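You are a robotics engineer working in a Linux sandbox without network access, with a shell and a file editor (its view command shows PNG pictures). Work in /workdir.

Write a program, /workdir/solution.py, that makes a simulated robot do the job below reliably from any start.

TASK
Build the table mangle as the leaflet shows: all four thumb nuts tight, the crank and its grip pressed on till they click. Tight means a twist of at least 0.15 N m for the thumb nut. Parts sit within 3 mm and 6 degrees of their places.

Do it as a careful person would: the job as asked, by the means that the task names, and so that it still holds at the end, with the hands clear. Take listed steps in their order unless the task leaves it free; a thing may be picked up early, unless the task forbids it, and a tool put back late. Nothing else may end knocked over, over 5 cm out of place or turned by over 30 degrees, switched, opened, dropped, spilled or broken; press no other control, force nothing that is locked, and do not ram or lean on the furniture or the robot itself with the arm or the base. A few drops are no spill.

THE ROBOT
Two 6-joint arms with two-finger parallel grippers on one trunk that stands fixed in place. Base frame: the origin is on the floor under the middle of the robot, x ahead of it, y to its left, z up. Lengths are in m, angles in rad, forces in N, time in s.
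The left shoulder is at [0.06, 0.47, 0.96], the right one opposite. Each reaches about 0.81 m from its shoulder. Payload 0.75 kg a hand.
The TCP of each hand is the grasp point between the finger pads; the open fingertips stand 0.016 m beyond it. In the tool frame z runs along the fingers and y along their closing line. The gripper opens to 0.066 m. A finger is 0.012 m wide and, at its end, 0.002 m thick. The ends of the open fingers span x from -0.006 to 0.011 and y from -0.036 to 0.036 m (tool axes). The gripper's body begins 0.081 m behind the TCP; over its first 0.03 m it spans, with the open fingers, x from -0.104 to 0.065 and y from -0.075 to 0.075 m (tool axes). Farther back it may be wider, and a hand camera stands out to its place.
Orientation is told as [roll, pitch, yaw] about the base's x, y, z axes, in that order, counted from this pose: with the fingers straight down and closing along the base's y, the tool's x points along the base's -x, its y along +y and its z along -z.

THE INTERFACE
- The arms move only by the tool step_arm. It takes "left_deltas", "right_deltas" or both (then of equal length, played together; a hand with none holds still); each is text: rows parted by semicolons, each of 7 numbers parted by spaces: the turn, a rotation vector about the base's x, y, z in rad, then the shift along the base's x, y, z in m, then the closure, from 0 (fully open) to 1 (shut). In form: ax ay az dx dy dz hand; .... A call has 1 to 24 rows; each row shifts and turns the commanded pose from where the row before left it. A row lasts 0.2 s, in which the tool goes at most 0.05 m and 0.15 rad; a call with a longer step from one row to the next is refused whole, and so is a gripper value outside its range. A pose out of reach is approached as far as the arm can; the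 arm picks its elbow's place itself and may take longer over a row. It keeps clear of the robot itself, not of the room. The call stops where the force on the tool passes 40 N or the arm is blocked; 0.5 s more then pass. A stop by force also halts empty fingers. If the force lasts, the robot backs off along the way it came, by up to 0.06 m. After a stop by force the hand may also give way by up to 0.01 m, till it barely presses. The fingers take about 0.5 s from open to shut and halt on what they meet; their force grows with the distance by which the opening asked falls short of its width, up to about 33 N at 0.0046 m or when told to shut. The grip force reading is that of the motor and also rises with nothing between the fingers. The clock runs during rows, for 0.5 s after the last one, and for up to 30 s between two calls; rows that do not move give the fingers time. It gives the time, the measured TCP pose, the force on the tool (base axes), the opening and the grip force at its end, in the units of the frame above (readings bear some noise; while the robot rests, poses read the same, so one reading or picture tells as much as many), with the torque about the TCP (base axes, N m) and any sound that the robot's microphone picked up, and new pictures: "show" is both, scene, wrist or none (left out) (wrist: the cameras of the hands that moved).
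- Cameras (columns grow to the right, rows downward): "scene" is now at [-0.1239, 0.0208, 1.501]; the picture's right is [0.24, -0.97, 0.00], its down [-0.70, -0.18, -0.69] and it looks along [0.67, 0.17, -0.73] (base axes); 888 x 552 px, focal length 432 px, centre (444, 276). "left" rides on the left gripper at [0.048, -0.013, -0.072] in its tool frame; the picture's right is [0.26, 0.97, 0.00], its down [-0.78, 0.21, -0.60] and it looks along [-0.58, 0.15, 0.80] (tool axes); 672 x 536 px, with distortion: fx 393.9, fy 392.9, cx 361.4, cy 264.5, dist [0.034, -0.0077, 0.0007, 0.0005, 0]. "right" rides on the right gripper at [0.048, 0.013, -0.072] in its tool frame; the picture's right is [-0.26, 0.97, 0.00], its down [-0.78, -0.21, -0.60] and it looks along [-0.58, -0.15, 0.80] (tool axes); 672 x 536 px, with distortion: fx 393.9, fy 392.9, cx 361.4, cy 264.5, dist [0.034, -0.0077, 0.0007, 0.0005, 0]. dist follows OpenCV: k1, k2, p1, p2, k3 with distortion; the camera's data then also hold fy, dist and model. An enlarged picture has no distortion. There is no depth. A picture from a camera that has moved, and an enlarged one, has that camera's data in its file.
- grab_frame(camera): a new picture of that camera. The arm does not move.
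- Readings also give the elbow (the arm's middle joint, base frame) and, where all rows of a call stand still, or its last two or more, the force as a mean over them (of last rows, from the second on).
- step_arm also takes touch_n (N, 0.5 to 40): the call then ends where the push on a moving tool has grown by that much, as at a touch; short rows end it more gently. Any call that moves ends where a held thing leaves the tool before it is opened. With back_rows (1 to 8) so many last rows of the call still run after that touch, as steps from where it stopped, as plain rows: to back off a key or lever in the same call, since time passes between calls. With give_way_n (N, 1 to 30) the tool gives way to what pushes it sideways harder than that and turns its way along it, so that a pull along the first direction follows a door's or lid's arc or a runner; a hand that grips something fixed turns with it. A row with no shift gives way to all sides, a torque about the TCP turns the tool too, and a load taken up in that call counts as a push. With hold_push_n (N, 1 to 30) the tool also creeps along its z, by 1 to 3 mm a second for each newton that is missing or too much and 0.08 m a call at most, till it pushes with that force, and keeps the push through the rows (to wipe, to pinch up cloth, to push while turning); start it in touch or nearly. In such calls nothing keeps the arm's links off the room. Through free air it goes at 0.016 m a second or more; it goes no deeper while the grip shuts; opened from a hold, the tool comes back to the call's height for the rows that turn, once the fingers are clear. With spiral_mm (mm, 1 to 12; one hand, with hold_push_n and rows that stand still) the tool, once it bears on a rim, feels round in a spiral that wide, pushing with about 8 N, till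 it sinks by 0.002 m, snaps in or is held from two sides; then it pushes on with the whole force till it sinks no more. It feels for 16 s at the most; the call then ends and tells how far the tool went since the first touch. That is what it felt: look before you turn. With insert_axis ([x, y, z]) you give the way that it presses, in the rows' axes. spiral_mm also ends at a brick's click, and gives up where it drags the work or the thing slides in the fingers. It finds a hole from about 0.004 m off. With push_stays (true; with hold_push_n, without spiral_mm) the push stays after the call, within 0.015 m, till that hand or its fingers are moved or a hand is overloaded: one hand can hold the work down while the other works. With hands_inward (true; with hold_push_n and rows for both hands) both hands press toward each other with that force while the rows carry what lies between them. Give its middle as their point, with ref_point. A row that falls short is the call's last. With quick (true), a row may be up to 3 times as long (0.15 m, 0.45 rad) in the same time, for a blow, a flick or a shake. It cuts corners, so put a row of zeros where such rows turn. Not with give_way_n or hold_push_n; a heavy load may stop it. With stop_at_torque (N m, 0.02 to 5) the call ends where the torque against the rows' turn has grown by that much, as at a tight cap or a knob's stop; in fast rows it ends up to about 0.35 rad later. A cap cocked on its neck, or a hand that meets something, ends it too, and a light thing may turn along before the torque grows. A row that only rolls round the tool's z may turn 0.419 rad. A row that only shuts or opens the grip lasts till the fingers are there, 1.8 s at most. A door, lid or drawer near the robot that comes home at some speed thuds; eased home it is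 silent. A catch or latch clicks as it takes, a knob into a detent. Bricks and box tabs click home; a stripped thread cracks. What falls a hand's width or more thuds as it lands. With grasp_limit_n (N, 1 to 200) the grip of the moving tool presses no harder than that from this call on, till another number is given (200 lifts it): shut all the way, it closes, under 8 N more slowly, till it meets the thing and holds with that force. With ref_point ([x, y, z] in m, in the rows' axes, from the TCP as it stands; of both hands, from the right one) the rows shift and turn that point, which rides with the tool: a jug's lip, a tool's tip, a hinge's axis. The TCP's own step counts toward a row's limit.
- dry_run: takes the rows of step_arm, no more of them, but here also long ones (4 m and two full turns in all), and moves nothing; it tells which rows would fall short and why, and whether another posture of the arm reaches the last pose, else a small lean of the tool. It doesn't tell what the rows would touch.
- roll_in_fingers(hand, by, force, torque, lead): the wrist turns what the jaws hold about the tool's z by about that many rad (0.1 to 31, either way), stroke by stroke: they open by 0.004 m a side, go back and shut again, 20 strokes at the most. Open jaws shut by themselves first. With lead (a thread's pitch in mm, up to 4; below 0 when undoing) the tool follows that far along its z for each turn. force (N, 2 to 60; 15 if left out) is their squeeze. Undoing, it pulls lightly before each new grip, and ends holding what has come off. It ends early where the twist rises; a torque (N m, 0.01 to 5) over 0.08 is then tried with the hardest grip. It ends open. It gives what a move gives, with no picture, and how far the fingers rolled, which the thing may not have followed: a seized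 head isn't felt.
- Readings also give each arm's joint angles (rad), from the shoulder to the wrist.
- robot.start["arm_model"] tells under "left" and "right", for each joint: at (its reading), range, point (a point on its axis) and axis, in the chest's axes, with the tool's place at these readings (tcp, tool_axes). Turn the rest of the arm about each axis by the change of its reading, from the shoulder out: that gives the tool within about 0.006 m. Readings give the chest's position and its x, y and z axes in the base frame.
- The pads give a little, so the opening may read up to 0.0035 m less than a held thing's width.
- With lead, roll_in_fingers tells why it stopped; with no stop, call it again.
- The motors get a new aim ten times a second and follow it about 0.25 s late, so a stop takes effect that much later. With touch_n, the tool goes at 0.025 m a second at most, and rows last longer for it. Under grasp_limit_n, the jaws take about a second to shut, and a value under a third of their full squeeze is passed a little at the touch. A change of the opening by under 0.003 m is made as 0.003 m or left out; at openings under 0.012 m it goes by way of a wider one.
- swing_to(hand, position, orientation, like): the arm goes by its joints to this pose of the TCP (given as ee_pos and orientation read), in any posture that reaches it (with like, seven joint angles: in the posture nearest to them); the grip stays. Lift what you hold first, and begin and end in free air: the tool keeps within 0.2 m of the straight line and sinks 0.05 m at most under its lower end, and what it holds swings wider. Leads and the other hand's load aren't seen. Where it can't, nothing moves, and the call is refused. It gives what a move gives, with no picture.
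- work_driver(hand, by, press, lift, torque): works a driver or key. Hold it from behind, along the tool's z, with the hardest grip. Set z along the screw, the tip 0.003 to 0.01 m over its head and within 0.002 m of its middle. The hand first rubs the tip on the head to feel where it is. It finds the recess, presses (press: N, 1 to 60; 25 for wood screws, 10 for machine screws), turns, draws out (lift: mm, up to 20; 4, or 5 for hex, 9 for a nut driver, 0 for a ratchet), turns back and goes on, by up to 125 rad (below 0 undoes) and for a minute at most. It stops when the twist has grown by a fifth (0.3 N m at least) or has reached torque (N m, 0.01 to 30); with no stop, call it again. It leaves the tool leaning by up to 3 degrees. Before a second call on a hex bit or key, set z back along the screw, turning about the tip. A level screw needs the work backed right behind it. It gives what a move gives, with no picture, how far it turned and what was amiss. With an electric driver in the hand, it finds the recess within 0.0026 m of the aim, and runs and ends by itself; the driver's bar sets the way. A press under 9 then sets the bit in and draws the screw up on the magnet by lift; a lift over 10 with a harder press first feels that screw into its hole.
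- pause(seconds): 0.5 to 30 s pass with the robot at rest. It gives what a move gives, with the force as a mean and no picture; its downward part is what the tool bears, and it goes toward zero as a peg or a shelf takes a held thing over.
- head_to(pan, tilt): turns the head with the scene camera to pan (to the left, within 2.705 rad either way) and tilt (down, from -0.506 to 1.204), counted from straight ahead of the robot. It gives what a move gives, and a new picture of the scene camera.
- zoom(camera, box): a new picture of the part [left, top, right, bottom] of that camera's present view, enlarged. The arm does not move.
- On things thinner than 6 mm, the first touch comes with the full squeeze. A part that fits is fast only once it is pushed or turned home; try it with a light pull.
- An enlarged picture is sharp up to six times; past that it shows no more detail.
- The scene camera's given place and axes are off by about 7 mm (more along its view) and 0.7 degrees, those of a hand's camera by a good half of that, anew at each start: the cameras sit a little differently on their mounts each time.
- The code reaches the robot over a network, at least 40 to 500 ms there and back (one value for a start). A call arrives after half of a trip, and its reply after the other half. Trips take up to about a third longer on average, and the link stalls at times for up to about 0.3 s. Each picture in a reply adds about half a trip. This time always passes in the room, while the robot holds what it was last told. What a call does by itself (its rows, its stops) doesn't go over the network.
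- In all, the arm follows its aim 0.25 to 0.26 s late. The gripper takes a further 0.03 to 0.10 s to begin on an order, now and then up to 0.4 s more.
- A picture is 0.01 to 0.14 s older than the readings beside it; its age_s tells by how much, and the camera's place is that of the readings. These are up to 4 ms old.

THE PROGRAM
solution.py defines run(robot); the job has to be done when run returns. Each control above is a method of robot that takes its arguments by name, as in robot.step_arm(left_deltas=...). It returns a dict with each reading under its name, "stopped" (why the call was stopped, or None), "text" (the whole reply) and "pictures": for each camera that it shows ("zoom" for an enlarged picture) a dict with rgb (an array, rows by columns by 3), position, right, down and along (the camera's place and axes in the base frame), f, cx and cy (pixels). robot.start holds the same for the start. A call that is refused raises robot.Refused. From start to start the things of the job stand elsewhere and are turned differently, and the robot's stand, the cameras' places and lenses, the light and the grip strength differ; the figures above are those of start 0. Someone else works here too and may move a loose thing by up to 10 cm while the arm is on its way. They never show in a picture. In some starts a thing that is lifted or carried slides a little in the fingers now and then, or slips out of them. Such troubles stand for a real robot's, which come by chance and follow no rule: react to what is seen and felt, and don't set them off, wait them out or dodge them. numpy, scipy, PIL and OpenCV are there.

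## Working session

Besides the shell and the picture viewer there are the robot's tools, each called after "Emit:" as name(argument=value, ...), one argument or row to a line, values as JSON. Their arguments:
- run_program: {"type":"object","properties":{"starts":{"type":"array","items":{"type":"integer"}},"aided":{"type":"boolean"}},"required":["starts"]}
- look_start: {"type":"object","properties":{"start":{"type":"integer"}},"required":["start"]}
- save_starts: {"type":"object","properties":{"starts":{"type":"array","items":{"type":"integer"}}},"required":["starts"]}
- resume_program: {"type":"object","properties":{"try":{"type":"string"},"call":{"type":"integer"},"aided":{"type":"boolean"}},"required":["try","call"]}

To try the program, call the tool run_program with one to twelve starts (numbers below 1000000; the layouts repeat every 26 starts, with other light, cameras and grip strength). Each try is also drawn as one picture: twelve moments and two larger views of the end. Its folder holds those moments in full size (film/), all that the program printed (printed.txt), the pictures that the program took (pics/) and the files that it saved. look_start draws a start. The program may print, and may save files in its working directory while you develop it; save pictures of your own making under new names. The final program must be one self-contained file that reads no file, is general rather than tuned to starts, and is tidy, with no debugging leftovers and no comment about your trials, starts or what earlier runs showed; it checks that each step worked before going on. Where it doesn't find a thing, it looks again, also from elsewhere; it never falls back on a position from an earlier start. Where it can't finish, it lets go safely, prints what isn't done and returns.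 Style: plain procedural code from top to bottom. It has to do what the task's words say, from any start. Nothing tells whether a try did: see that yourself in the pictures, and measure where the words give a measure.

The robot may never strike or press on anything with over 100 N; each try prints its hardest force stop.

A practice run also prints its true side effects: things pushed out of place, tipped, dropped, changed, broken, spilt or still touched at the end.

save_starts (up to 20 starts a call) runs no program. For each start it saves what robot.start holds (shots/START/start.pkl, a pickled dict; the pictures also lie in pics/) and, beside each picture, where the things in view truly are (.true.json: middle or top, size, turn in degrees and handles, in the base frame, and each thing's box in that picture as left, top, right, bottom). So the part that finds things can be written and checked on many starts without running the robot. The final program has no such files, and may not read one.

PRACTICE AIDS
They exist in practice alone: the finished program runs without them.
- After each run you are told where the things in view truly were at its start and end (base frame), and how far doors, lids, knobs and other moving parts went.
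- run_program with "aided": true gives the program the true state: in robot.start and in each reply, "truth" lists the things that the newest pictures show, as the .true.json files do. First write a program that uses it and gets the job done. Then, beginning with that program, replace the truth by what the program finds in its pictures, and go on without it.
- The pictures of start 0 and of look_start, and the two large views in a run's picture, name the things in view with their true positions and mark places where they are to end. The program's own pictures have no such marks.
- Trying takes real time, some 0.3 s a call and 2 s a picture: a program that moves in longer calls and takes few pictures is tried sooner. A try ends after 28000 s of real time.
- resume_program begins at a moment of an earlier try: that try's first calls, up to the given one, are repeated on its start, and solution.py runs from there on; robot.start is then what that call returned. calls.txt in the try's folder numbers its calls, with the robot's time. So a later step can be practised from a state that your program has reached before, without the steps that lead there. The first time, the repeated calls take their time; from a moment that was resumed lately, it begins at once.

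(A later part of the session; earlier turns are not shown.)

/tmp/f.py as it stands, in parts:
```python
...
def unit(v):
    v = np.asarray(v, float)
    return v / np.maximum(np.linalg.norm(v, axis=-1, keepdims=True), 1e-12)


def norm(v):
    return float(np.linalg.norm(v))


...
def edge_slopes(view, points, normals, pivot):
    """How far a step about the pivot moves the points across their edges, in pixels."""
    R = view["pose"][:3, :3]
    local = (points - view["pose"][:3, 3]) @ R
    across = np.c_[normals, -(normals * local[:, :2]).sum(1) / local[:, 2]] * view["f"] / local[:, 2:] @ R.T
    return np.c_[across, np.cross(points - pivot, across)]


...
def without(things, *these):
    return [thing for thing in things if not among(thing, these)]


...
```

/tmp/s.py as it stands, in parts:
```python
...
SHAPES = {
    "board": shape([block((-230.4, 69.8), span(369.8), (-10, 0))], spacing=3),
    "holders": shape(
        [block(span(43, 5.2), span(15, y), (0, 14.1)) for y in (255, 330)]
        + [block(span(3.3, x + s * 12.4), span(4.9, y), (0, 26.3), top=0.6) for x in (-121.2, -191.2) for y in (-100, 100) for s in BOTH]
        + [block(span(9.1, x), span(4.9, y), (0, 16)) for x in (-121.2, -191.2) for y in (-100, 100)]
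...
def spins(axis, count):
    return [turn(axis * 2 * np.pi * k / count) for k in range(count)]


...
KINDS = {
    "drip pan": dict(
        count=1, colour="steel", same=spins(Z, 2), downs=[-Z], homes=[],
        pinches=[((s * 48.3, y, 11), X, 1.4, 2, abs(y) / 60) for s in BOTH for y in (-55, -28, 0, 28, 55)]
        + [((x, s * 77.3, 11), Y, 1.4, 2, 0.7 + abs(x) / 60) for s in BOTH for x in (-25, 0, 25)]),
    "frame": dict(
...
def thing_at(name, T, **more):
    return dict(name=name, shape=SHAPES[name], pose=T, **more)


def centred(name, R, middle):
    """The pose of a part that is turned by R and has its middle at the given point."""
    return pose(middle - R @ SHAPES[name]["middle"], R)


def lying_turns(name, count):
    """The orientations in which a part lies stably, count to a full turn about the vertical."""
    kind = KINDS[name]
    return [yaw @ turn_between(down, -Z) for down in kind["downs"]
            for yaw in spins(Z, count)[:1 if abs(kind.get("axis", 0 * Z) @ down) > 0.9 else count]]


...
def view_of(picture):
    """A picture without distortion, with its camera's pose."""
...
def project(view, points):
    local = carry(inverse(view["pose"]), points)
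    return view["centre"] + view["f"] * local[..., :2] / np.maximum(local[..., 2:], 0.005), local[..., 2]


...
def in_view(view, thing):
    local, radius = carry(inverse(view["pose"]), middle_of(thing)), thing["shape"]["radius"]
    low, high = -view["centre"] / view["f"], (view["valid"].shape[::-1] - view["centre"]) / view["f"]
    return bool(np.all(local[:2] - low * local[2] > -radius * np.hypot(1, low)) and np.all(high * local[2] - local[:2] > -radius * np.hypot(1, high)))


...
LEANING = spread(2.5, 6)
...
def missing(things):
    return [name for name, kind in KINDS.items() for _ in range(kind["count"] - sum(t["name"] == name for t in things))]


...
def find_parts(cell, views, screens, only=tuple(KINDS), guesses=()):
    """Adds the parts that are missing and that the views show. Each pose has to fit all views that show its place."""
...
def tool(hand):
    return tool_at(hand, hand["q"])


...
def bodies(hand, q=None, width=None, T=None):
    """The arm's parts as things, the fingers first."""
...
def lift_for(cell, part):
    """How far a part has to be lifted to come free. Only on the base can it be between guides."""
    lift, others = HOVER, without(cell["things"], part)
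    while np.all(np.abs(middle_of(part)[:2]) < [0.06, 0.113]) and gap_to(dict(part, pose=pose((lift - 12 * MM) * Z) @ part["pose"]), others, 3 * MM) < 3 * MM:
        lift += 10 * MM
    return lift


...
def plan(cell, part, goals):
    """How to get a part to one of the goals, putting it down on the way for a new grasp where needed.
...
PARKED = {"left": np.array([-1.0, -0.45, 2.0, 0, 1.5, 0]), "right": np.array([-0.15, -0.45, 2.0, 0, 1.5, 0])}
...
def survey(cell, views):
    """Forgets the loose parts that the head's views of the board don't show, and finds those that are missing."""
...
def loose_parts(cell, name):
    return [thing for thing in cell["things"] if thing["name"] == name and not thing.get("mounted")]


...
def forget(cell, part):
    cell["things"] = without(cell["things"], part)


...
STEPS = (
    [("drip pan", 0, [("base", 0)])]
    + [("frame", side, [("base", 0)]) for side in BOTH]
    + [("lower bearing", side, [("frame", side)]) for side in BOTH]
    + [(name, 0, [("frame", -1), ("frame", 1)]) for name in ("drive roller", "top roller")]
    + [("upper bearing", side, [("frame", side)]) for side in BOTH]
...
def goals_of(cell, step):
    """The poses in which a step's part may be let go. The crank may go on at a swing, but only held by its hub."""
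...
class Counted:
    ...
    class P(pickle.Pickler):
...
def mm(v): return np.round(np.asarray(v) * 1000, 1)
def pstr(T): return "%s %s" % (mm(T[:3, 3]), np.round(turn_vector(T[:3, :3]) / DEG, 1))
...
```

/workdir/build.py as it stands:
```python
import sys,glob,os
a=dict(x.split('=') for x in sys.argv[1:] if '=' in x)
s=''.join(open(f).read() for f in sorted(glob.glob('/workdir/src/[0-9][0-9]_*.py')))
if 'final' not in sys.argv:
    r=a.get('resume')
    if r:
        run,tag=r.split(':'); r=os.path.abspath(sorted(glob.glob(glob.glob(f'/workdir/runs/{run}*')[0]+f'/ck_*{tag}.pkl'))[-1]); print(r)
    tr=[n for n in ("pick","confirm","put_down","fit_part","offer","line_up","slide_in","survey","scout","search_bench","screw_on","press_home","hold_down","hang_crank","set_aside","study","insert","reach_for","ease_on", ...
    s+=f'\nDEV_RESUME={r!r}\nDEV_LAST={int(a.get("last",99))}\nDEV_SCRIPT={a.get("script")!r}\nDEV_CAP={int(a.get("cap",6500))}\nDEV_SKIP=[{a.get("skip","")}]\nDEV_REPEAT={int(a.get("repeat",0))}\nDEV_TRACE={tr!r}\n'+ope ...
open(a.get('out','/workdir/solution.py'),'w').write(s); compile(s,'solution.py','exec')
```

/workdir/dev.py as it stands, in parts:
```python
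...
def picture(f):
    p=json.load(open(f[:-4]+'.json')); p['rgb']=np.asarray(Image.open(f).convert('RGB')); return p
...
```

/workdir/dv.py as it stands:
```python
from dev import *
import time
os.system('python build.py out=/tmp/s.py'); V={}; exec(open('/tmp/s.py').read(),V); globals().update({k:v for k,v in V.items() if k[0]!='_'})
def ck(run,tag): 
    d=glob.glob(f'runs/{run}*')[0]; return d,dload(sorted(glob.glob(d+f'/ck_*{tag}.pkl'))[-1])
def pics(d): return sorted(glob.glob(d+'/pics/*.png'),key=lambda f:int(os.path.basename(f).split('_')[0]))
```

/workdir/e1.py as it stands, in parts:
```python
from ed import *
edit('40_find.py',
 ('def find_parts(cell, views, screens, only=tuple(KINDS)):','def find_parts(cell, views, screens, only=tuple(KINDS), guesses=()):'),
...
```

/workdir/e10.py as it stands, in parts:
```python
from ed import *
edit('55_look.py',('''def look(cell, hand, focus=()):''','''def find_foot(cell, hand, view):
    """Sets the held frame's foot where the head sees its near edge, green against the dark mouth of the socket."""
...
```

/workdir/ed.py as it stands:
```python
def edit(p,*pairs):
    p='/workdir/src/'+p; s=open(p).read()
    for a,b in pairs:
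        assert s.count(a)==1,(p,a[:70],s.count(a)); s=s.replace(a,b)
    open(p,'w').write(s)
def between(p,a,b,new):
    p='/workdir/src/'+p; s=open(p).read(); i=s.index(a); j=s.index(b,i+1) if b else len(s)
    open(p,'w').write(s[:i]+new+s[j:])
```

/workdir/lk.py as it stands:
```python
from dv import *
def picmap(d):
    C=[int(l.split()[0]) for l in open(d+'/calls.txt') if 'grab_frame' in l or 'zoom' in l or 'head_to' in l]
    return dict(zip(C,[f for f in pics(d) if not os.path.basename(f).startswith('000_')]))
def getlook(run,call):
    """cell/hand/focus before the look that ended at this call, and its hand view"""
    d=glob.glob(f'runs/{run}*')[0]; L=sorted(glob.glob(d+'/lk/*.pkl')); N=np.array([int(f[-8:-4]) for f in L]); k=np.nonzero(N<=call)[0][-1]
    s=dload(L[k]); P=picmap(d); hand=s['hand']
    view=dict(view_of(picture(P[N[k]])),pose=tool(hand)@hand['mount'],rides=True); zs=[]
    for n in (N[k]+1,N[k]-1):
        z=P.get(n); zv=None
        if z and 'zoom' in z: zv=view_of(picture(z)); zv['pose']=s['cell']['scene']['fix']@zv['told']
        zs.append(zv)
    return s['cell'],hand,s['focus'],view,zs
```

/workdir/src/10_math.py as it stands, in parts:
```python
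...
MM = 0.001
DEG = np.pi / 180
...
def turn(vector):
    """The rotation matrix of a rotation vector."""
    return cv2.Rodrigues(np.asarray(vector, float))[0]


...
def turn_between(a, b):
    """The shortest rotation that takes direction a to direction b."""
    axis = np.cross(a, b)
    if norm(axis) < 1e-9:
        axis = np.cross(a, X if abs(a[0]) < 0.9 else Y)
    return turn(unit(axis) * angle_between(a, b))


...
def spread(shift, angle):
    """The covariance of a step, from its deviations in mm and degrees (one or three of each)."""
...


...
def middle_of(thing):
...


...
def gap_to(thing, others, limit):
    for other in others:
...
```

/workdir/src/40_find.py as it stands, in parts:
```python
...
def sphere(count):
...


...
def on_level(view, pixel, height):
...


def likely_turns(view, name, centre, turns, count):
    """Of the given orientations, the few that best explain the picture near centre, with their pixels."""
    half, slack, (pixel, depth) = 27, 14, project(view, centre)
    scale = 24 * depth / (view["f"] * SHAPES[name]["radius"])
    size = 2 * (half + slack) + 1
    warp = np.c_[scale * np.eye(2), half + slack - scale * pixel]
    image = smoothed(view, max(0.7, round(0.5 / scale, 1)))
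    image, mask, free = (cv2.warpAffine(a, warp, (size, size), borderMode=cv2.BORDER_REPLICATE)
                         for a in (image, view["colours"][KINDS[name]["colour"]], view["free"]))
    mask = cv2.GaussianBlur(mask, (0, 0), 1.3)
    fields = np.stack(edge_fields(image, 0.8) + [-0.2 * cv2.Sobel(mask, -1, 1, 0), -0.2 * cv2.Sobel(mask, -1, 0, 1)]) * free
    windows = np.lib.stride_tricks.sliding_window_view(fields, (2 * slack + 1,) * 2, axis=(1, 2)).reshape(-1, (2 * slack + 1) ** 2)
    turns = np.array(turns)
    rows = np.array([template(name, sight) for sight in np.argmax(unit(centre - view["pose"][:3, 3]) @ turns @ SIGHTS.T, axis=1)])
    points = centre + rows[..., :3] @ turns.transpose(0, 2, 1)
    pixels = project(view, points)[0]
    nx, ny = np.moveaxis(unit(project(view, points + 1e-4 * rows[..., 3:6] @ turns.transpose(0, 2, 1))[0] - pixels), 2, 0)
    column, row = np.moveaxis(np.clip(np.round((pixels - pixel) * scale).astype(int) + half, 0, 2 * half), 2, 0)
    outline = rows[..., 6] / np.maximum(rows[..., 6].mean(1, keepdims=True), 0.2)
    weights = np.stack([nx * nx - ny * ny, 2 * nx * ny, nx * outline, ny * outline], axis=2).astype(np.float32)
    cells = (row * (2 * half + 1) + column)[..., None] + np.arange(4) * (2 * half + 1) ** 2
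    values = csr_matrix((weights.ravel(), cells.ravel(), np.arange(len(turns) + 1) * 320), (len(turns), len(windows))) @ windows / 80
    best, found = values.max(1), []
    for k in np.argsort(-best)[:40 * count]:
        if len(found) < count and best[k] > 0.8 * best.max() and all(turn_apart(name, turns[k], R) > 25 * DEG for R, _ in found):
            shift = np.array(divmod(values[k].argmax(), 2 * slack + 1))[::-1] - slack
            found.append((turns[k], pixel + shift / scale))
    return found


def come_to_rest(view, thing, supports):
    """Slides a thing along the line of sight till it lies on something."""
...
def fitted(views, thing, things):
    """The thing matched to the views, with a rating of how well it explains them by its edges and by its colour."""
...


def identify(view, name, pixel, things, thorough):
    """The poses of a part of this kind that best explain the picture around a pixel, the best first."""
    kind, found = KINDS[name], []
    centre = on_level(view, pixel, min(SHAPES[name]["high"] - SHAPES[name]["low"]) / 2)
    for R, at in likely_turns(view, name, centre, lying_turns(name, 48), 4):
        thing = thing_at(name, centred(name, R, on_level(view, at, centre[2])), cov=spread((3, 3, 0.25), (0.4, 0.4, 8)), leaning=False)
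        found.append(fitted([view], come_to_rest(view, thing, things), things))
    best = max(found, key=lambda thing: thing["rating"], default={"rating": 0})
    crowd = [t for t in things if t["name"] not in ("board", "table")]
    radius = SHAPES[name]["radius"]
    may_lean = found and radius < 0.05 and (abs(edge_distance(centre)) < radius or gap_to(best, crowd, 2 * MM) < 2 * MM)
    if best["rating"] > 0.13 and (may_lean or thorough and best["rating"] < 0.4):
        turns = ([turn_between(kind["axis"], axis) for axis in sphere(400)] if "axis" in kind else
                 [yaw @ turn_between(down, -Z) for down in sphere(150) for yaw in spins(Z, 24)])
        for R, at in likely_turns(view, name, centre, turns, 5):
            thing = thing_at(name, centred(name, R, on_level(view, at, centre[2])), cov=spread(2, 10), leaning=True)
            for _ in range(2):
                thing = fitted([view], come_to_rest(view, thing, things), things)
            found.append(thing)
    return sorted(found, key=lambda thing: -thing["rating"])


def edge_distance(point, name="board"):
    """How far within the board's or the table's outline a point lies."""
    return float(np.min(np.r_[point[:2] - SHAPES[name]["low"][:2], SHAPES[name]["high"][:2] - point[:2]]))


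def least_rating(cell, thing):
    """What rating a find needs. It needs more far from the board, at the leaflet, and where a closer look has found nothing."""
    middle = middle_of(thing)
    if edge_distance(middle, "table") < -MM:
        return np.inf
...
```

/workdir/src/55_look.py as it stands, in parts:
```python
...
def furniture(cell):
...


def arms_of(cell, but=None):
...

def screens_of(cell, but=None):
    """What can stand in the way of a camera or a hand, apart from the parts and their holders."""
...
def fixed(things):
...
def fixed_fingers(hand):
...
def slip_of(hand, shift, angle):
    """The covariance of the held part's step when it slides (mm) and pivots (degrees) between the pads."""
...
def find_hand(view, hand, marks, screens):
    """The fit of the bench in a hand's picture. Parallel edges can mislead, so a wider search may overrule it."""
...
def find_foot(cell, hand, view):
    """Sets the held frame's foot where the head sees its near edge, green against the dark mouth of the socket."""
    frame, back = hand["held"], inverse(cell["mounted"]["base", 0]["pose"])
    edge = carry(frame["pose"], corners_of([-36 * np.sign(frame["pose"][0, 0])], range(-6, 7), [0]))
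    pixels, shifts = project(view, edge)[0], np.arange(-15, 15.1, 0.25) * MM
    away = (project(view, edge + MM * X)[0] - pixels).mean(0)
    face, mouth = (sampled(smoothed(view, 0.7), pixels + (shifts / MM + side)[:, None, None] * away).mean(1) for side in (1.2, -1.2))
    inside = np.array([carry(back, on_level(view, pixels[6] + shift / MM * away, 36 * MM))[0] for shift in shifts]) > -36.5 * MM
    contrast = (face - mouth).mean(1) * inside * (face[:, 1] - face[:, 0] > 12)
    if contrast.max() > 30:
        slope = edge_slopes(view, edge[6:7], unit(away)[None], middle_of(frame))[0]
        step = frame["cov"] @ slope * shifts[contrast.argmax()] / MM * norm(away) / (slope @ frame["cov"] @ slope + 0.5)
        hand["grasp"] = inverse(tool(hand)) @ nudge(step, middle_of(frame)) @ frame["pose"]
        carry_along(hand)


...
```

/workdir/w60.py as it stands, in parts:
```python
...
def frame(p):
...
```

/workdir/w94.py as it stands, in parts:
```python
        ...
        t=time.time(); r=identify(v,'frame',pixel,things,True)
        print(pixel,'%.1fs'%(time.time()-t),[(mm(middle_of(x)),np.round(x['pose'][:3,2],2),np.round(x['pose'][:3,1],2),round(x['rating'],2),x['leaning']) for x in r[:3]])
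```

```bash
cd /workdir; cat > e11.py <<'EOF'
from ed import *
edit('55_look.py',("face[:, 1] - face[:, 0] > 12","face[:, 1] - face[:, 0] > 6"),("contrast.max() > 30","contrast.max() > 20"))
edit('40_find.py',('''    may_lean = found and radius < 0.05 and (abs(edge_distance(centre)) < radius or gap_to(best, crowd, 2 * MM) < 2 * MM)
''','''    room = gap_to(best, crowd, 2 * MM) if found else np.inf
    may_lean = room < -2 * MM or radius < 0.05 and (abs(edge_distance(centre)) < radius or room < 2 * MM)
'''))
EOF
python e11.py; python w94.py | cut -c1-400; grep -n "def gap_to" -A22 src/10_math.py; rm -rf ov lk log.txt
```

```text
3 ['frame']
[632.5 167. ] 1.7s [(array([ 42.1, 154.2,   8. ]), array([ 0.3, -1. ,  0. ]), array([ 0., -0., -1.]), 0.61, False), (array([ 25.2, 120.6,  60.4]), array([ 0.7,  0.3, -0.7]), array([0.6, 0.2, 0.7]), 0.54, True), (array([ 37.7, 170.7,   8. ]), array([-0.3,  1. , -0. ]), array([ 0., -0., -1.]), 0.52, False)]
[615. 150.] 1.2s [(array([ 43.1, 150.7,   8. ]), array([ 0.3, -1. ,  0. ]), array([ 0., -0., -1.]), 0.59, False), (array([ 37.9, 170.1,   8. ]), array([-0.3,  1. , -0. ]), array([ 0., -0., -1.]), 0.51, False), (array([ 24.2, 140.9,  56.4]), array([ 0.7,  0.3, -0.7]), array([0.6, 0.2, 0.8]), 0.51, True)]
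[735. 495.] 1.2s [(array([-271.3,   40.7,   43.5]), array([ 0.2, -0.9, -0.3]), array([ 0.9, -0. ,  0.5]), 0.53, True), (array([-281.7,   62.2,   56.4]), array([ 0.4,  0.6, -0.7]), array([-0.8, -0.1, -0.6]), 0.32, True), (array([-266.7,   89.3,   26.8]), array([ 0.1,  1. , -0.1]), array([-0.9,  0. , -0.4]), 0.28, True)]
[870.5  66. ] 0.1s [(array([  93. , -214.2,   79. ]), array([0., 0., 1.]), array([ 0.3,  1. , -0. ]), 0.13, False), (array([  60.4, -202.2,    8. ]), array([ 0.4,  0.9, -0. ]), array([ 0., -0., -1.]), 0.07, False)]
[298. 169.] 1.3s [(array([ 42.1, 154.2,   8. ]), array([ 0.3, -1. ,  0. ]), array([ 0., -0., -1.]), 0.61, False), (array([ 25.1, 120.5,  60.4]), array([ 0.7,  0.3, -0.7]), array([0.6, 0.2, 0.7]), 0.55, True), (array([ 37.6, 170.8,   8. ]), array([-0.3,  1. , -0. ]), array([ 0.,  0., -1.]), 0.52, False)]
[285. 150.] 1.3s [(array([ 41.8, 155.2,   8. ]), array([ 0.3, -1. ,  0. ]), array([ 0.,  0., -1.]), 0.61, False), (array([ 37.8, 170.3,   8. ]), array([-0.3,  1. , -0. ]), array([ 0.,  0., -1.]), 0.52, False), (array([ 39.6, 128.9,  45.6]), array([ 0.7,  0.1, -0.7]), array([0.6, 0.2, 0.8]), 0.49, True)]
[435. 510.] 1.2s [(array([-272.7,  -16.1,   32.4]), array([ 0. ,  1. , -0.1]), array([-0.9,  0. , -0.3]), 0.33, True), (array([-275.5,   45.6,   41.5]), array([ 0.1, -0.9, -0.3]), array([0.9, 0. , 0.4]), 0.31, True), (array([-281.1,   65.4,   56.2]), array([ 0.5,  0.6, -0.7]), array([-0.8, -0. , -0.6]), 0.29, True)]
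[465.  60.] 0.1s [(array([ 102.5, -281.5,    8. ]), array([-0.1, -1. ,  0. ]), array([-0., -0., -1.]), 0.09, False), (array([ 114.3, -305.4,   -2. ]), array([0., 1., 0.]), array([ 0.,  0., -1.]), 0.08, False)]
[570. 495.] 1.2s [(array([-272.7, -277.9,   44.4]), array([ 0.2, -0.9, -0.3]), array([0.9, 0. , 0.5]), 0.48, True), (array([-281.4, -272.8,   58.9]), array([ 0.5,  0.4, -0.8]), array([0.8, 0.1, 0.6]), 0.35, True), (array([-280.6, -273.4,   59.4]), array([-0.3,  0.8,  0.5]), array([ 0.8, -0. ,  0.5]), 0.34, True)]
210:def gap_to(thing, others, limit):
211-    for other in others:
212-        limit = gap_between(thing, other, max(limit, 0.0)) if limit > 0 else limit
213-    return limit
```

```bash
cd /workdir; cat > e12.py <<'EOF'
from ed import *
between('40_find.py','def identify(','def edge_distance(','''def identify(view, name, pixel, things, thorough):
    """The poses of a part of this kind that best explain the picture around a pixel, the best first.

    A small part may lean any way. A long one that seems to run into other things is tried with an end raised.
    """
    kind, radius, found, starts = KINDS[name], SHAPES[name]["radius"], [], []
    centre = on_level(view, pixel, min(SHAPES[name]["high"] - SHAPES[name]["low"]) / 2)
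    for R, at in likely_turns(view, name, centre, lying_turns(name, 48), 4):
        thing = thing_at(name, centred(name, R, on_level(view, at, centre[2])), cov=spread((3, 3, 0.25), (0.4, 0.4, 8)), leaning=False)
        found.append(fitted([view], come_to_rest(view, thing, things), things))
    best = max(found, key=lambda thing: thing["rating"], default={"rating": 0})
    if best["rating"] <= 0.13:
        return sorted(found, key=lambda thing: -thing["rating"])
    crowd = [t for t in things if t["name"] not in ("board", "table")]
    room = gap_to(best, crowd, 2 * MM)
    if radius < 0.05 and (abs(edge_distance(centre)) < radius or room < 2 * MM) or thorough and best["rating"] < 0.4:
        turns = ([turn_between(kind["axis"], axis) for axis in sphere(400)] if "axis" in kind else
                 [yaw @ turn_between(down, -Z) for down in sphere(150) for yaw in spins(Z, 24)])
        starts = likely_turns(view, name, centre, turns, 5)
    if radius >= 0.05 and room < -2 * MM:
        tilts = [turn(yaw @ X * tilt * DEG + spin * DEG * Z) for yaw in spins(Z, 12) for tilt in (10, 20) for spin in range(-20, 21, 5)]
        starts += likely_turns(view, name, middle_of(best), [tilt @ best["pose"][:3, :3] for tilt in tilts], 8, 9 * DEG)
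    for R, at in starts:
        thing = thing_at(name, centred(name, R, on_level(view, at, centre[2])), cov=spread(2, 10), leaning=True)
        for _ in range(2):
            thing = fitted([view], come_to_rest(view, thing, things), things)
        found.append(thing)
    return sorted(found, key=lambda thing: -thing["rating"])


''')
edit('40_find.py',("def likely_turns(view, name, centre, turns, count):","def likely_turns(view, name, centre, turns, count, apart=25 * DEG):"),("turns[k], R) > 25 * DEG","turns[k], R) > apart"))
EOF
python e12.py; sed -i 's/for x in r\[:3\]/for x in r[:5]/; s/round(x\[.rating.\],2),x\[.leaning.\]/round(x["rating"],2),round(gap_to(x,things,.002)*1e3,1)/' w94.py; python w94.py | sed 's/array//g' | cut -c1-520; sed -n 190,209p src/10_math.py; rm -rf ov lk log.txt
```

```text
3 ['frame']
[632.5 167. ] 0.9s [(([ 17.3, 144.9,  32.7]), ([-0. , -1. ,  0.2]), ([ 0. , -0.2, -1. ]), 0.7, np.float64(-1.7)), (([ 26.9, 148. ,  23.3]), ([ 0.1, -1. ,  0.2]), ([ 0. , -0.2, -1. ]), 0.62, np.float64(-0.2)), (([ 42.1, 154.2,   8. ]), ([ 0.3, -1. ,  0. ]), ([ 0., -0., -1.]), 0.61, np.float64(-0.1)), (([ 30.6, 149. ,  19.6]), ([ 0.1, -1. ,  0.1]), ([ 0. , -0.1, -1. ]), 0.61, np.float64(-0.3)), (([ 34.7, 150.6,  15.6]), ([ 0.1, -1. ,  0.1]), ([ 0. , -0.1, -1. ]), 0.61, np.float64(-2.6))]
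[615. 150.] 0.8s [(([ 20.2, 146. ,  29.7]), ([-0. , -1. ,  0.2]), ([ 0. , -0.2, -1. ]), 0.7, np.float64(-3.9)), (([ 27.3, 148.1,  22.9]), ([ 0.1, -1. ,  0.2]), ([ 0. , -0.2, -1. ]), 0.62, np.float64(-0.3)), (([ 34.8, 150.5,  15.5]), ([ 0.1, -1. ,  0.1]), ([ 0. , -0.1, -1. ]), 0.61, np.float64(-2.8)), (([ 30.7, 149.2,  19.5]), ([ 0.1, -1. ,  0.2]), ([ 0. , -0.2, -1. ]), 0.61, np.float64(-1.1)), (([ 36.5, 150.9,  13.9]), ([ 0.1, -1. ,  0.1]), ([ 0. , -0.1, -1. ]), 0.6, np.float64(-3.3))]
[735. 495.] 2.1s [(([-271.3,   40.7,   43.5]), ([ 0.2, -0.9, -0.3]), ([ 0.9, -0. ,  0.5]), 0.53, 2.0), (([-281.7,   62.2,   56.4]), ([ 0.4,  0.6, -0.7]), ([-0.8, -0.1, -0.6]), 0.32, 2.0), (([-233.6,   27.9,   29.3]), ([ 0.1, -1. , -0.2]), ([-0.1,  0.2, -1. ]), 0.3, np.float64(-19.5)), (([-266.7,   89.3,   26.8]), ([ 0.1,  1. , -0.1]), ([-0.9,  0. , -0.4]), 0.28, 2.0), (([-230.7,   25.9,   24.7]), ([ 0.2, -0.9, -0.3]), ([-0.1,  0.3, -0.9]), 0.28, np.float64(-4.0))]
[870.5  66. ] 0.1s [(([  93. , -214.2,   79. ]), ([0., 0., 1.]), ([ 0.3,  1. , -0. ]), 0.13, np.float64(-0.1)), (([  60.4, -202.2,    8. ]), ([ 0.4,  0.9, -0. ]), ([ 0., -0., -1.]), 0.07, np.float64(-0.0))]
[298. 169.] 0.8s [(([ 19.8, 145.9,  30.1]), ([-0. , -1. ,  0.2]), ([ 0. , -0.2, -1. ]), 0.7, np.float64(-3.5)), (([ 42.1, 154.2,   8. ]), ([ 0.3, -1. ,  0. ]), ([ 0., -0., -1.]), 0.61, np.float64(-0.1)), (([ 26.9, 147.9,  23.3]), ([ 0.1, -1. ,  0.2]), ([ 0. , -0.2, -1. ]), 0.61, np.float64(-8.9)), (([ 30.3, 149.1,  19.9]), ([ 0.1, -1. ,  0.1]), ([ 0. , -0.1, -1. ]), 0.6, np.float64(-5.7)), (([ 24.8, 150.2,  24.5]), ([ 0.1, -1. ,  0.1]), ([ 0. , -0.1, -1. ]), 0.56, np.float64(-9.0))]
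[285. 150.] 0.9s [(([ 20.7, 146.2,  29.2]), ([-0. , -1. ,  0.2]), ([ 0. , -0.2, -1. ]), 0.7, np.float64(-4.5)), (([ 41.8, 155.2,   8. ]), ([ 0.3, -1. ,  0. ]), ([ 0.,  0., -1.]), 0.61, np.float64(-0.0)), (([ 27. , 147.8,  23.2]), ([ 0.1, -1. ,  0.2]), ([ 0. , -0.2, -1. ]), 0.61, np.float64(-8.4)), (([ 32.5, 150.4,  17.6]), ([ 0.1, -1. ,  0.1]), ([ 0. , -0.1, -1. ]), 0.6, np.float64(-0.5)), (([ 32.9, 150.5,  17.2]), ([ 0.1, -1. ,  0.1]), ([ 0. , -0.1, -1. ]), 0.6, np.float64(-0.9))]
[435. 510.] 2.1s [(([-272.7,  -16.1,   32.4]), ([ 0. ,  1. , -0.1]), ([-0.9,  0. , -0.3]), 0.33, 2.0), (([-275.5,   45.6,   41.5]), ([ 0.1, -0.9, -0.3]), ([0.9, 0. , 0.4]), 0.31, 2.0), (([-281.1,   65.4,   56.2]), ([ 0.5,  0.6, -0.7]), ([-0.8, -0. , -0.6]), 0.29, np.float64(0.3)), (([-284.4,   34.5,   60.2]), ([ 0.5, -0.3, -0.8]), ([-0.8,  0.1, -0.6]), 0.23, 2.0), (([-238.4,  -17.9,   36.7]), ([-0.1, -1. ,  0.2]), ([-0.1, -0.2, -1. ]), 0.23, np.float64(-19.8))]
[465.  60.] 0.2s [(([ 102.5, -281.5,    8. ]), ([-0.1, -1. ,  0. ]), ([-0., -0., -1.]), 0.09, np.float64(-0.0)), (([ 114.3, -305.4,   -2. ]), ([0., 1., 0.]), ([ 0.,  0., -1.]), 0.08, np.float64(-1.5))]
[570. 495.] 1.9s [(([-272.7, -277.9,   44.4]), ([ 0.2, -0.9, -0.3]), ([0.9, 0. , 0.5]), 0.48, 2.0), (([-281.4, -272.8,   58.9]), ([ 0.5,  0.4, -0.8]), ([0.8, 0.1, 0.6]), 0.35, np.float64(-0.2)), (([-280.6, -273.4,   59.4]), ([-0.3,  0.8,  0.5]), ([ 0.8, -0. ,  0.5]), 0.34, 2.0), (([-274.7, -287.1,   48.2]), ([ 0.3,  0.9, -0.4]), ([-0.9, -0. , -0.5]), 0.33, 2.0), (([-281. , -244.9,   19.3]), ([ 0.1,  1. , -0.1]), ([-0.3, -0.1, -0.9]), 0.28, 2.0)]


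def middle_of(thing):
    return carry(thing["pose"], thing["shape"]["middle"])


def gap_between(a, b, limit):
    """About how far two things are apart (below zero: how deep they overlap), limit at the most."""
    for p, q in ((a, b), (b, a)):
        middle = carry(inverse(q["pose"]), middle_of(p))
        if norm(middle - np.clip(middle, q["shape"]["low"], q["shape"]["high"])) > p["shape"]["radius"] + limit:
            return limit
    for p, q in ((a, b), (b, a)):
        points = carry(inverse(q["pose"]) @ p["pose"], p["shape"]["wire"])
        points = points[np.all((points > q["shape"]["low"] - limit) & (points < q["shape"]["high"] + limit), axis=1)]
        for body in q["shape"]["solids"] if len(points) else ():
            limit = min(limit, -depth_in(body, points).max())
    return limit
```

```bash
cd /workdir; cat > w95.py <<'EOF'
from lk import *
d,c=ck('042_start350','s02'); cell=c['cell']; P=picmap(d)
for h in cell['hands'].values(): h['q']=PARKED[h['side']].copy()
views=[]
for k in sorted(P):
    if 258<k<=263 and 'zoom' in P[k]:
        z=view_of(picture(P[k])); z['pose']=cell['scene']['fix']@z['told']; views.append(z)
t=time.time(); survey(cell,views); print('survey %.1fs'%(time.time()-t),missing(cell['things']))
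part=loose_parts(cell,'frame')[0]; print(mm(middle_of(part)),pstr(part['pose']),part['rating'],part['leaning'])
# study with recorded hand views
hv=[]
for f in sorted(glob.glob(d+'/lk/*.pkl')):
    n=int(f[-8:-4])
    if 263<n<330:
        c2,hand,focus,view,zs=getlook('042_start350',n)
        p,dep=project(view,middle_of(part))
        if in_view(view,part) and 100<p[0]<600 and 50<p[1]<450:
            fit=find_hand(view,hand,fixed([t for t in c2['things'] if in_view(view,t)]),screens_of(c2,hand)+bodies(hand,T=tool(hand))[:2])
            hv.append(dict(fit['views'][0],rides=False,screens=arms_of(c2,hand)+fixed_fingers(hand))); print(n,p,dep)
if hv:
    forget(cell,part); t=time.time(); find_parts(cell,hv[:3],furniture(cell),['frame'],[dict(part,cov=LEANING)])
    part=loose_parts(cell,'frame')[0]; print('%.1fs'%(time.time()-t),mm(middle_of(part)),pstr(part['pose']),part['rating'],part['leaning'])
for i in range(4):
    t=time.time(); r=plan(cell,part,goals_of(cell,STEPS[2]))
    if not r: print('no plan'); break
    print('%.1fs'%(time.time()-t),r['hand']['side'],r['cost'],r['stretches'],r['width'],np.round((part['pose']@r['grasp'])[:3,2],1),pstr(r['stop']['pose']),'turn' in r['stop'], lift_for(cell,part))
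    if 'turn' in r['stop']: break
    part.update(pose=r['stop']['pose'],leaning=False)
EOF
python w95.py; cat > w96.py <<'EOF'
from lk import *
for run,call in (('042_start338',151),('042_start338',200),('042_start338',228),('042_start364',139),('042_start364',156)):
    cell,hand,focus,view,zs=getlook(run,call)
    V['hand_view']=lambda cell,hand: dict(view,pose=tool(hand)@hand['mount'],smooth={})
    V['scene_view']=lambda cell,pts: zs[0]
    print(run,call,pstr(hand['held']['pose']))
    for i in range(4):
        V['still_held'](cell,hand,focus); print('   ',pstr(hand['held']['pose']),'%.2f'%hand['held']['score'],mm(tool(hand)[:3,3]))
EOF
python w96.py; rm -rf ov lk log.txt
```

```text
survey 7.0s []
[ 17.3 144.9  32.7] [ 18.9 221.3  12.6] [  -1.8 -109.6  142.2] 0.70371712648916 True
266 [211.7 378.5] 0.33114176032354536
268 [122.  207.4] 0.23992057641657397
286 [390.1  59.8] 0.1863732362436853
288 [574.2 241. ] 0.26529508614624303
290 [428.2 417.3] 0.34118345659537747
326 [209.7 378.2] 0.3317562291175483
328 [128.  207.7] 0.24186081413488691
10.3s [ 15.1 144.2  34.8] [ 16.6 220.9  15.7] [   2.3  110.8 -141.7] 0.4745749266079583 True
0.2s left 5.998475 1 0.0274 [ 0.   0.3 -1. ] [-0.1 94.9 16.2] [  -0.     0.  -179.9] True 0.045
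042_start338 151 [  1.2 -94.   59.7] [0.2 0.1 0.3]
    [ -3.7 -92.4  57.2] [ 0.8  5.  -0.5] 0.62 [-27.6 -93.8 181.7]
    [ -2.8 -92.8  57.3] [ 0.8  4.6 -0.5] 0.60 [-27.5 -94.1 181.6]
    [ -2.5 -93.   57.9] [ 0.7  4.4 -0.5] 0.58 [-26.9 -94.2 182.3]
    [ -3.1 -93.3  58.3] [ 0.7  4.7 -0.6] 0.61 [-26.7 -94.3 182.9]
042_start338 200 [ -0.1 -96.   39.2] [-0.2 -0.2 -0.3]
    [  3.4 -96.2  40.2] [-0.2 -0.6 -0.9] 0.70 [-33.  -95.  161.5]
    [  5.7 -95.9  40.7] [-0.1 -1.6 -1.1] 0.66 [-33.  -94.9 161.6]
    [  6.8 -95.8  41.1] [-0.1 -2.3 -1.1] 0.64 [-32.7 -94.9 161.7]
    [  6.9 -95.9  41.1] [-0.  -2.4 -1.1] 0.66 [-32.4 -95.  161.7]
042_start338 228 [ -0.1 -96.3  37.7] [-0.  -0.2 -0.3]
    [  2.7 -96.2  38.4] [-0.  -0.7 -0.6] 0.72 [-32.5 -95.4 159.9]
    [  4.3 -96.1  38.7] [ 0.1 -1.2 -0.9] 0.68 [-32.6 -95.4 159.9]
    [  5.5 -95.9  39. ] [ 0.1 -1.8 -0.9] 0.66 [-32.4 -95.4 160. ]
    [  5.5 -95.9  39. ] [ 0.1 -1.8 -0.9] 0.67 [-32.  -95.3 160. ]
042_start364 139 [ -1.8 -94.4  61.3] [0.3 0.5 0.1]
    [ -4.1 -93.6  60.3] [0.6 1.9 0.5] 0.65 [-29.6 -94.4 182.9]
    [ -4.  -93.6  60.1] [0.6 2.3 0.5] 0.67 [-29.  -94.4 182.9]
    [ -4.  -93.5  60. ] [0.6 2.6 0.5] 0.67 [-28.6 -94.4 182.9]
    [ -4.  -93.5  59.8] [0.6 2.9 0.5] 0.68 [-28.2 -94.5 182.8]
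042_start364 156 [  0.2 -95.1  40.8] [0.2 0.3 0.2]
    [ -0.3 -95.1  40.4] [0.3 0.8 0.2] 0.70 [-29.4 -95.2 162.5]
    [ -0.3 -95.1  40.1] [0.3 1.1 0.2] 0.71 [-28.9 -95.2 162.4]
    [ -0.1 -95.1  40. ] [0.3 1.2 0.2] 0.72 [-28.6 -95.2 162.3]
    [ -0.2 -95.1  39.9] [0.3 1.4 0.2] 0.72 [-28.3 -95.2 162.3]
```

```bash
cd /workdir; cat > e13.py <<'EOF'
from ed import *
edit('55_look.py',('''        slope = edge_slopes(view, edge[6:7], unit(away)[None], middle_of(frame))[0]
        step = frame["cov"] @ slope * shifts[contrast.argmax()] / MM * norm(away) / (slope @ frame["cov"] @ slope + 0.5)
''','''        slope, cov = edge_slopes(view, edge[6:7], unit(away)[None], middle_of(frame))[0], frame["cov"] + slip_of(hand, 0.5, 1)
        step = cov @ slope * shifts[contrast.argmax()] / MM * norm(away) / (slope @ cov @ slope + 0.5)
'''))
EOF
python e13.py; python w96.py | head -16; rm -rf ov lk log.txt; python build.py final; cp solution.py /tmp/f.py; python w87.py | tail -2; python chk.py | grep -v "unused local\|undefined top"; grep -n "print\|open(\|DEV\|debug\|trial\|truth\|import " solution.py | cut -c1-150; sed -n 1,32p solution.py; wc -l solution.py; awk 'length>170' solution.py | wc -l
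```

```text
042_start338 151 [  1.2 -94.   59.7] [0.2 0.1 0.3]
    [ -1.2 -93.1  57.9] [0.6 2.4 0.1] 0.62 [-27.6 -93.8 181.7]
    [ -2.1 -92.8  58.6] [0.7 3.1 0. ] 0.57 [-26.8 -93.7 182.5]
    [ -3.  -92.7  58.8] [ 0.8  3.8 -0. ] 0.60 [-26.2 -93.8 183. ]
    [ -3.4 -92.7  59. ] [0.9 4.2 0. ] 0.60 [-25.7 -93.8 183.3]
042_start338 200 [ -0.1 -96.   39.2] [-0.2 -0.2 -0.3]
    [  7.9 -96.9  41.5] [-0.4 -4.5 -0.4] 0.70 [-33.  -95.  161.5]
    [  7.1 -96.2  41.8] [-0.2 -4.1 -0.4] 0.61 [-32.8 -94.9 161.6]
    [  7.  -95.9  41.9] [-0.  -4.  -0.6] 0.66 [-32.5 -94.7 161.7]
    [  6.9 -95.8  41.8] [-0.  -3.8 -0.6] 0.67 [-32.2 -94.7 161.8]
042_start338 228 [ -0.1 -96.3  37.7] [-0.  -0.2 -0.3]
    [  5.9 -96.7  39.2] [-0.2 -3.3 -0.3] 0.72 [-32.5 -95.4 159.9]
    [  5.9 -96.4  39.5] [ 0.  -3.2 -0.3] 0.66 [-32.2 -95.5 159.9]
    [  5.7 -96.1  39.4] [ 0.1 -3.  -0.4] 0.67 [-31.9 -95.4 159.9]
    [  6.2 -96.   39.5] [ 0.2 -3.1 -0.5] 0.68 [-31.6 -95.3 159.9]
042_start364 139 [ -1.8 -94.4  61.3] [0.3 0.5 0.1]
0.010000000000000064
0.000977666456607113
unused []
2731 lines
6:import os
7:from itertools import product
11:import cv2
12:import numpy as np
13:from scipy.linalg import block_diag
14:from scipy.optimize import nnls
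15:from scipy.sparse import csr_matrix
16:from scipy.spatial import ConvexHull, cKDTree
2720:        print("Not done: the bench wasn't found, so nothing is mounted.")
2730:    print("Not done: %s." % "; ".join(amiss) if amiss else "The mangle is built.")
"""Builds the table mangle from the parts on the bench.

Every part has a solid model. Pictures are matched against the models' edges, which tells where
the parts lie, where the hands truly are and how a part sits in the fingers.
"""
import os
from itertools import product

os.environ.setdefault("OPENBLAS_NUM_THREADS", "1")

import cv2
import numpy as np
from scipy.linalg import block_diag
from scipy.optimize import nnls
from scipy.sparse import csr_matrix
from scipy.spatial import ConvexHull, cKDTree

cv2.setNumThreads(1)
MM = 0.001
DEG = np.pi / 180
X, Y, Z = np.eye(3)
EDGE_KEYS = ("points", "along", "n1", "n2", "sharp", "length", "rank")


# ---------------------------------------------------------------- poses (4 x 4 matrices)

def unit(v):
    v = np.asarray(v, float)
    return v / np.maximum(np.linalg.norm(v, axis=-1, keepdims=True), 1e-12)


def norm(v):
2730 solution.py
0
```

```bash
cd /workdir; cat > w97.py <<'EOF'
from lk import *
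# the first survey of recent runs, replayed: the same parts have to be found
for run in ('041_start321','041_start329','042_start362'):
    d,c=ck(run,'s00'); cell=c['cell']; P=picmap(d)
    for h in cell['hands'].values(): h['q']=PARKED[h['side']].copy()
    views=[]
    for k in sorted(P):
        if k<12 and 'zoom' in P[k]:
            z=view_of(picture(P[k])); z['pose']=cell['scene']['fix']@z['told']; views.append(z)
    old=[t for t in cell['things'] if t['name'] in KINDS]; cell['things']=without(cell['things'],*old)
    t=time.time(); survey(cell,views)
    print(run,len(views),'%.0fs'%(time.time()-t),'missing',missing(cell['things']),[(x['name'][:6],round(min([norm(middle_of(x)-middle_of(o)) for o in old if o['name']==x['name']],default=9)*1e3,1),x['leaning']) for x in cell['things'] if x['name'] in KINDS and (x['leaning'] or min([norm(middle_of(x)-middle_of(o)) for o in old if o['name']==x['name']],default=9)>.002)])
EOF
timeout 200 python w97.py; rm -rf ov lk log.txt; cmp solution.py /tmp/f.py && echo final-in-place
```

```text
041_start321 3 30s missing ['lower bearing'] [('crank', 2.3, True)]
041_start329 3 28s missing [] []
042_start362 3 26s missing [] []
final-in-place
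```

```bash
cd /workdir; grep "missing" runs/041_start321/log.txt | head -4 | cut -c1-140; grep "missing" runs/042_start362/log.txt | head -2 | cut -c1-140; cp -r src src_bak7; cp solution.py final_043.py
```

```text
   7   13   find 24.4s missing ['lower bearing']
   7   13   find 0.1s missing ['lower bearing']
  14   58  find 0.1s missing ['lower bearing']
  23   81  find 2.5s missing []
   7   14   find 41.3s missing []
   7   14   find 0.0s missing []
```

Emit:
run_program(
  starts=[331,340,342,345],
)

```text
start 331: the program ran to its end; ended at 2459 s after 1214 calls; force stops 0; side effects: none; picture: runs/043_start331/film.png
truly, at the start (base frame, m): drip pan middle [0.518, 0.025, 0.76], turned -90.0 degrees; side frame middle [0.513, 0.505, 0.829], turned -90.0 degrees; lower bearing middle [0.41, 0.519, 0.761], turned -177.0 degrees; upper bearing middle [0.311, 0.517, 0.766], turned -62.0 degrees; rubber buffer middle [0.35, 0.065, 0.759], turned -174.0 degrees; side frame middle [0.513, 0.58, 0.829], turned -90.0 degrees; lower bearing middle [0.408, 0.58, 0.761], turned -90.0 degrees; upper bearing middle [0.331, 0.61, 0.766], turned 125.0 degrees; rubber buffer middle [0.399, 0.022, 0.759], turned 160.0 degrees; drive roller middle [0.317, 0.241, 0.774], turned 0.0 degrees; top roller middle [0.387, 0.25, 0.774], turned 0.0 degrees; top bar middle [0.428, 0.43, 0.763], turned 0.0 degrees; thumb nut middle [0.391, -0.021, 0.757], turned 2.0 degrees; thumb nut middle [0.309, 0.005, 0.757], turned 10.0 degrees; thumb nut middle [0.36, -0.06, 0.757], turned -104.0 degrees; thumb nut middle [0.306, -0.112, 0.757], turned 178.0 degrees
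truly, at the end (base frame, m): drip pan middle [0.509, 0.251, 0.776], turned -90.0 degrees; side frame middle [0.509, 0.156, 0.845], turned -90.0 degrees; lower bearing middle [0.509, 0.156, 0.813], turned 90.0 degrees; upper bearing middle [0.51, 0.346, 0.882], turned -90.0 degrees; rubber buffer middle [0.509, 0.156, 0.898], turned -90.0 degrees; side frame middle [0.509, 0.346, 0.845], turned -90.0 degrees; lower bearing middle [0.509, 0.346, 0.813], turned -90.0 degrees; upper bearing middle [0.509, 0.156, 0.882], turned -90.0 degrees; rubber buffer middle [0.509, 0.346, 0.898], turned -90.0 degrees; drive roller middle [0.508, 0.243, 0.826], turned 0.0 degrees; top roller middle [0.51, 0.253, 0.866], turned 0.0 degrees; top bar middle [0.51, 0.251, 0.922], turned -90.0 degrees; thumb nut middle [0.485, 0.156, 0.924], turned 17.0 degrees; thumb nut middle [0.533, 0.346, 0.924], turned -24.0 degrees; thumb nut middle [0.533, 0.156, 0.924], turned -87.0 degrees; thumb nut middle [0.485, 0.346, 0.924], turned -147.0 degrees
The mangle is built.

start 340: the program ran to its end; ended at 2249 s after 1237 calls; force stops 1, the hardest at 40 N; side effects: none; picture: runs/043_start340/film.png
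truly, at the start (base frame, m): drip pan middle [0.468, -0.025, 0.76], turned -90.0 degrees; side frame middle [0.463, 0.455, 0.829], turned -90.0 degrees; lower bearing middle [0.371, 0.541, 0.761], turned 11.0 degrees; rubber buffer middle [0.386, -0.024, 0.759], turned -44.0 degrees; side frame middle [0.463, 0.53, 0.829], turned -90.0 degrees; lower bearing middle [0.423, 0.495, 0.761], turned -88.0 degrees; upper bearing middle [0.292, 0.488, 0.766], turned -59.0 degrees; rubber buffer middle [0.31, -0.097, 0.759], turned 132.0 degrees; drive roller middle [0.267, 0.19, 0.774], turned 0.0 degrees; top roller middle [0.337, 0.2, 0.774], turned 0.0 degrees; top bar middle [0.378, 0.38, 0.763], turned 0.0 degrees; thumb nut middle [0.321, -0.028, 0.757], turned -66.0 degrees; thumb nut middle [0.233, -0.12, 0.757], turned -113.0 degrees; thumb nut middle [0.275, 0.003, 0.757], turned -137.0 degrees; thumb nut middle [0.247, -0.062, 0.757], turned 174.0 degrees; crank middle [0.469, -0.147, 0.773], turned 180.0 degrees
truly, at the end (base frame, m): drip pan middle [0.459, 0.201, 0.776], turned -90.0 degrees; side frame middle [0.459, 0.106, 0.845], turned -90.0 degrees; lower bearing middle [0.459, 0.106, 0.813], turned -90.0 degrees; upper bearing middle [0.459, 0.296, 0.882], turned -90.0 degrees; rubber buffer middle [0.459, 0.107, 0.898], turned 90.0 degrees; side frame middle [0.459, 0.296, 0.845], turned -90.0 degrees; lower bearing middle [0.46, 0.297, 0.813], turned -90.0 degrees; upper bearing middle [0.459, 0.106, 0.882], turned 90.0 degrees; rubber buffer middle [0.459, 0.297, 0.898], turned -90.0 degrees; drive roller middle [0.459, 0.193, 0.826], turned 0.0 degrees; top roller middle [0.46, 0.203, 0.866], turned 0.0 degrees; top bar middle [0.459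, 0.201, 0.922], turned -90.0 degrees; thumb nut middle [0.483, 0.106, 0.924], turned -78.0 degrees; thumb nut middle [0.435, 0.296, 0.924], turned 84.0 degrees; thumb nut middle [0.483, 0.296, 0.924], turned -144.0 degrees; thumb nut middle [0.435, 0.106, 0.924], turned -91.0 degrees
The mangle is built.

start 342: the program ran to its end; ended at 2995 s after 1602 calls; force stops 0; side effects: none; picture: runs/043_start342/film.png
truly, at the start (base frame, m): drip pan middle [0.518, -0.075, 0.76], turned -90.0 degrees; side frame middle [0.513, 0.405, 0.829], turned -90.0 degrees; lower bearing middle [0.44, 0.431, 0.761], turned 107.0 degrees; upper bearing middle [0.343, 0.422, 0.766], turned 57.0 degrees; rubber buffer middle [0.426, -0.014, 0.759], turned 106.0 degrees; side frame middle [0.513, 0.48, 0.829], turned -90.0 degrees; lower bearing middle [0.285, 0.455, 0.761], turned -3.0 degrees; upper bearing middle [0.401, 0.495, 0.766], turned -171.0 degrees; rubber buffer middle [0.37, -0.204, 0.759], turned 8.0 degrees; drive roller middle [0.317, 0.14, 0.774], turned 0.0 degrees; top roller middle [0.387, 0.15, 0.774], turned 0.0 degrees; top bar middle [0.428, 0.33, 0.763], turned 0.0 degrees; thumb nut middle [0.404, -0.082, 0.757], turned -139.0 degrees; thumb nut middle [0.342, -0.091, 0.757], turned 160.0 degrees; thumb nut middle [0.31, -0.043, 0.757], turned 135.0 degrees; thumb nut middle [0.3, -0.179, 0.757], turned -92.0 degrees
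truly, at the end (base frame, m): drip pan middle [0.509, 0.15, 0.776], turned -90.0 degrees; side frame middle [0.509, 0.056, 0.845], turned -90.0 degrees; lower bearing middle [0.508, 0.056, 0.813], turned -90.0 degrees; upper bearing middle [0.508, 0.056, 0.883], turned -90.0 degrees; rubber buffer middle [0.508, 0.056, 0.899], turned 90.0 degrees; side frame middle [0.509, 0.245, 0.845], turned -90.0 degrees; lower bearing middle [0.508, 0.246, 0.813], turned 90.0 degrees; upper bearing middle [0.508, 0.245, 0.883], turned -90.0 degrees; rubber buffer middle [0.508, 0.245, 0.899], turned 90.0 degrees; drive roller middle [0.509, 0.143, 0.826], turned 180.0 degrees; top roller middle [0.509, 0.151, 0.866], turned 0.0 degrees; top bar middle [0.508, 0.151, 0.922], turned -90.0 degrees; thumb nut middle [0.533, 0.056, 0.924], turned -173.0 degrees; thumb nut middle [0.485, 0.056, 0.924], turned 171.0 degrees; thumb nut middle [0.533, 0.245, 0.924], turned -179.0 degrees; thumb nut middle [0.485, 0.245, 0.924], turned -109.0 degrees
The mangle is built.

start 345: the program ran to its end; ended at 2374 s after 1265 calls; force stops 0; side effects: none; picture: runs/043_start345/film.png
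truly, at the start (base frame, m): drip pan middle [0.518, -0.025, 0.76], turned -90.0 degrees; side frame middle [0.513, 0.455, 0.829], turned -90.0 degrees; lower bearing middle [0.288, 0.38, 0.761], turned -176.0 degrees; upper bearing middle [0.319, 0.575, 0.761], turned -15.0 degrees; rubber buffer middle [0.338, 0.033, 0.759], turned -126.0 degrees; side frame middle [0.513, 0.53, 0.829], turned -90.0 degrees; lower bearing middle [0.379, 0.529, 0.761], turned -159.0 degrees; upper bearing middle [0.322, 0.509, 0.766], turned -169.0 degrees; rubber buffer middle [0.364, -0.183, 0.748], turned -2.0 degrees; drive roller middle [0.317, 0.19, 0.774], turned 0.0 degrees; top roller middle [0.387, 0.2, 0.774], turned 0.0 degrees; top bar middle [0.428, 0.38, 0.763], turned 0.0 degrees; thumb nut middle [0.291, -0.138, 0.757], turned -72.0 degrees; thumb nut middle [0.352, -0.054, 0.757], turned 38.0 degrees; thumb nut middle [0.449, -0.18, 0.75], turned 0.0 degrees; thumb nut middle [0.407, -0.006, 0.757], turned -78.0 degrees
truly, at the end (base frame, m): drip pan middle [0.509, 0.202, 0.776], turned -90.0 degrees; side frame middle [0.509, 0.106, 0.845], turned -90.0 degrees; lower bearing middle [0.509, 0.106, 0.813], turned 90.0 degrees; upper bearing middle [0.509, 0.296, 0.882], turned -90.0 degrees; rubber buffer middle [0.508, 0.106, 0.898], turned -90.0 degrees; side frame middle [0.509, 0.296, 0.845], turned -90.0 degrees; lower bearing middle [0.51, 0.296, 0.813], turned -90.0 degrees; upper bearing middle [0.508, 0.106, 0.882], turned 90.0 degrees; rubber buffer middle [0.509, 0.296, 0.898], turned -90.0 degrees; drive roller middle [0.508, 0.193, 0.826], turned 0.0 degrees; top roller middle [0.51, 0.202, 0.866], turned 0.0 degrees; top bar middle [0.509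, 0.201, 0.922], turned -90.0 degrees; thumb nut middle [0.485, 0.106, 0.924], turned -74.0 degrees; thumb nut middle [0.533, 0.296, 0.924], turned 74.0 degrees; thumb nut middle [0.485, 0.296, 0.924], turned 146.0 degrees; thumb nut middle [0.533, 0.106, 0.924], turned -65.0 degrees
The mangle is built.
```

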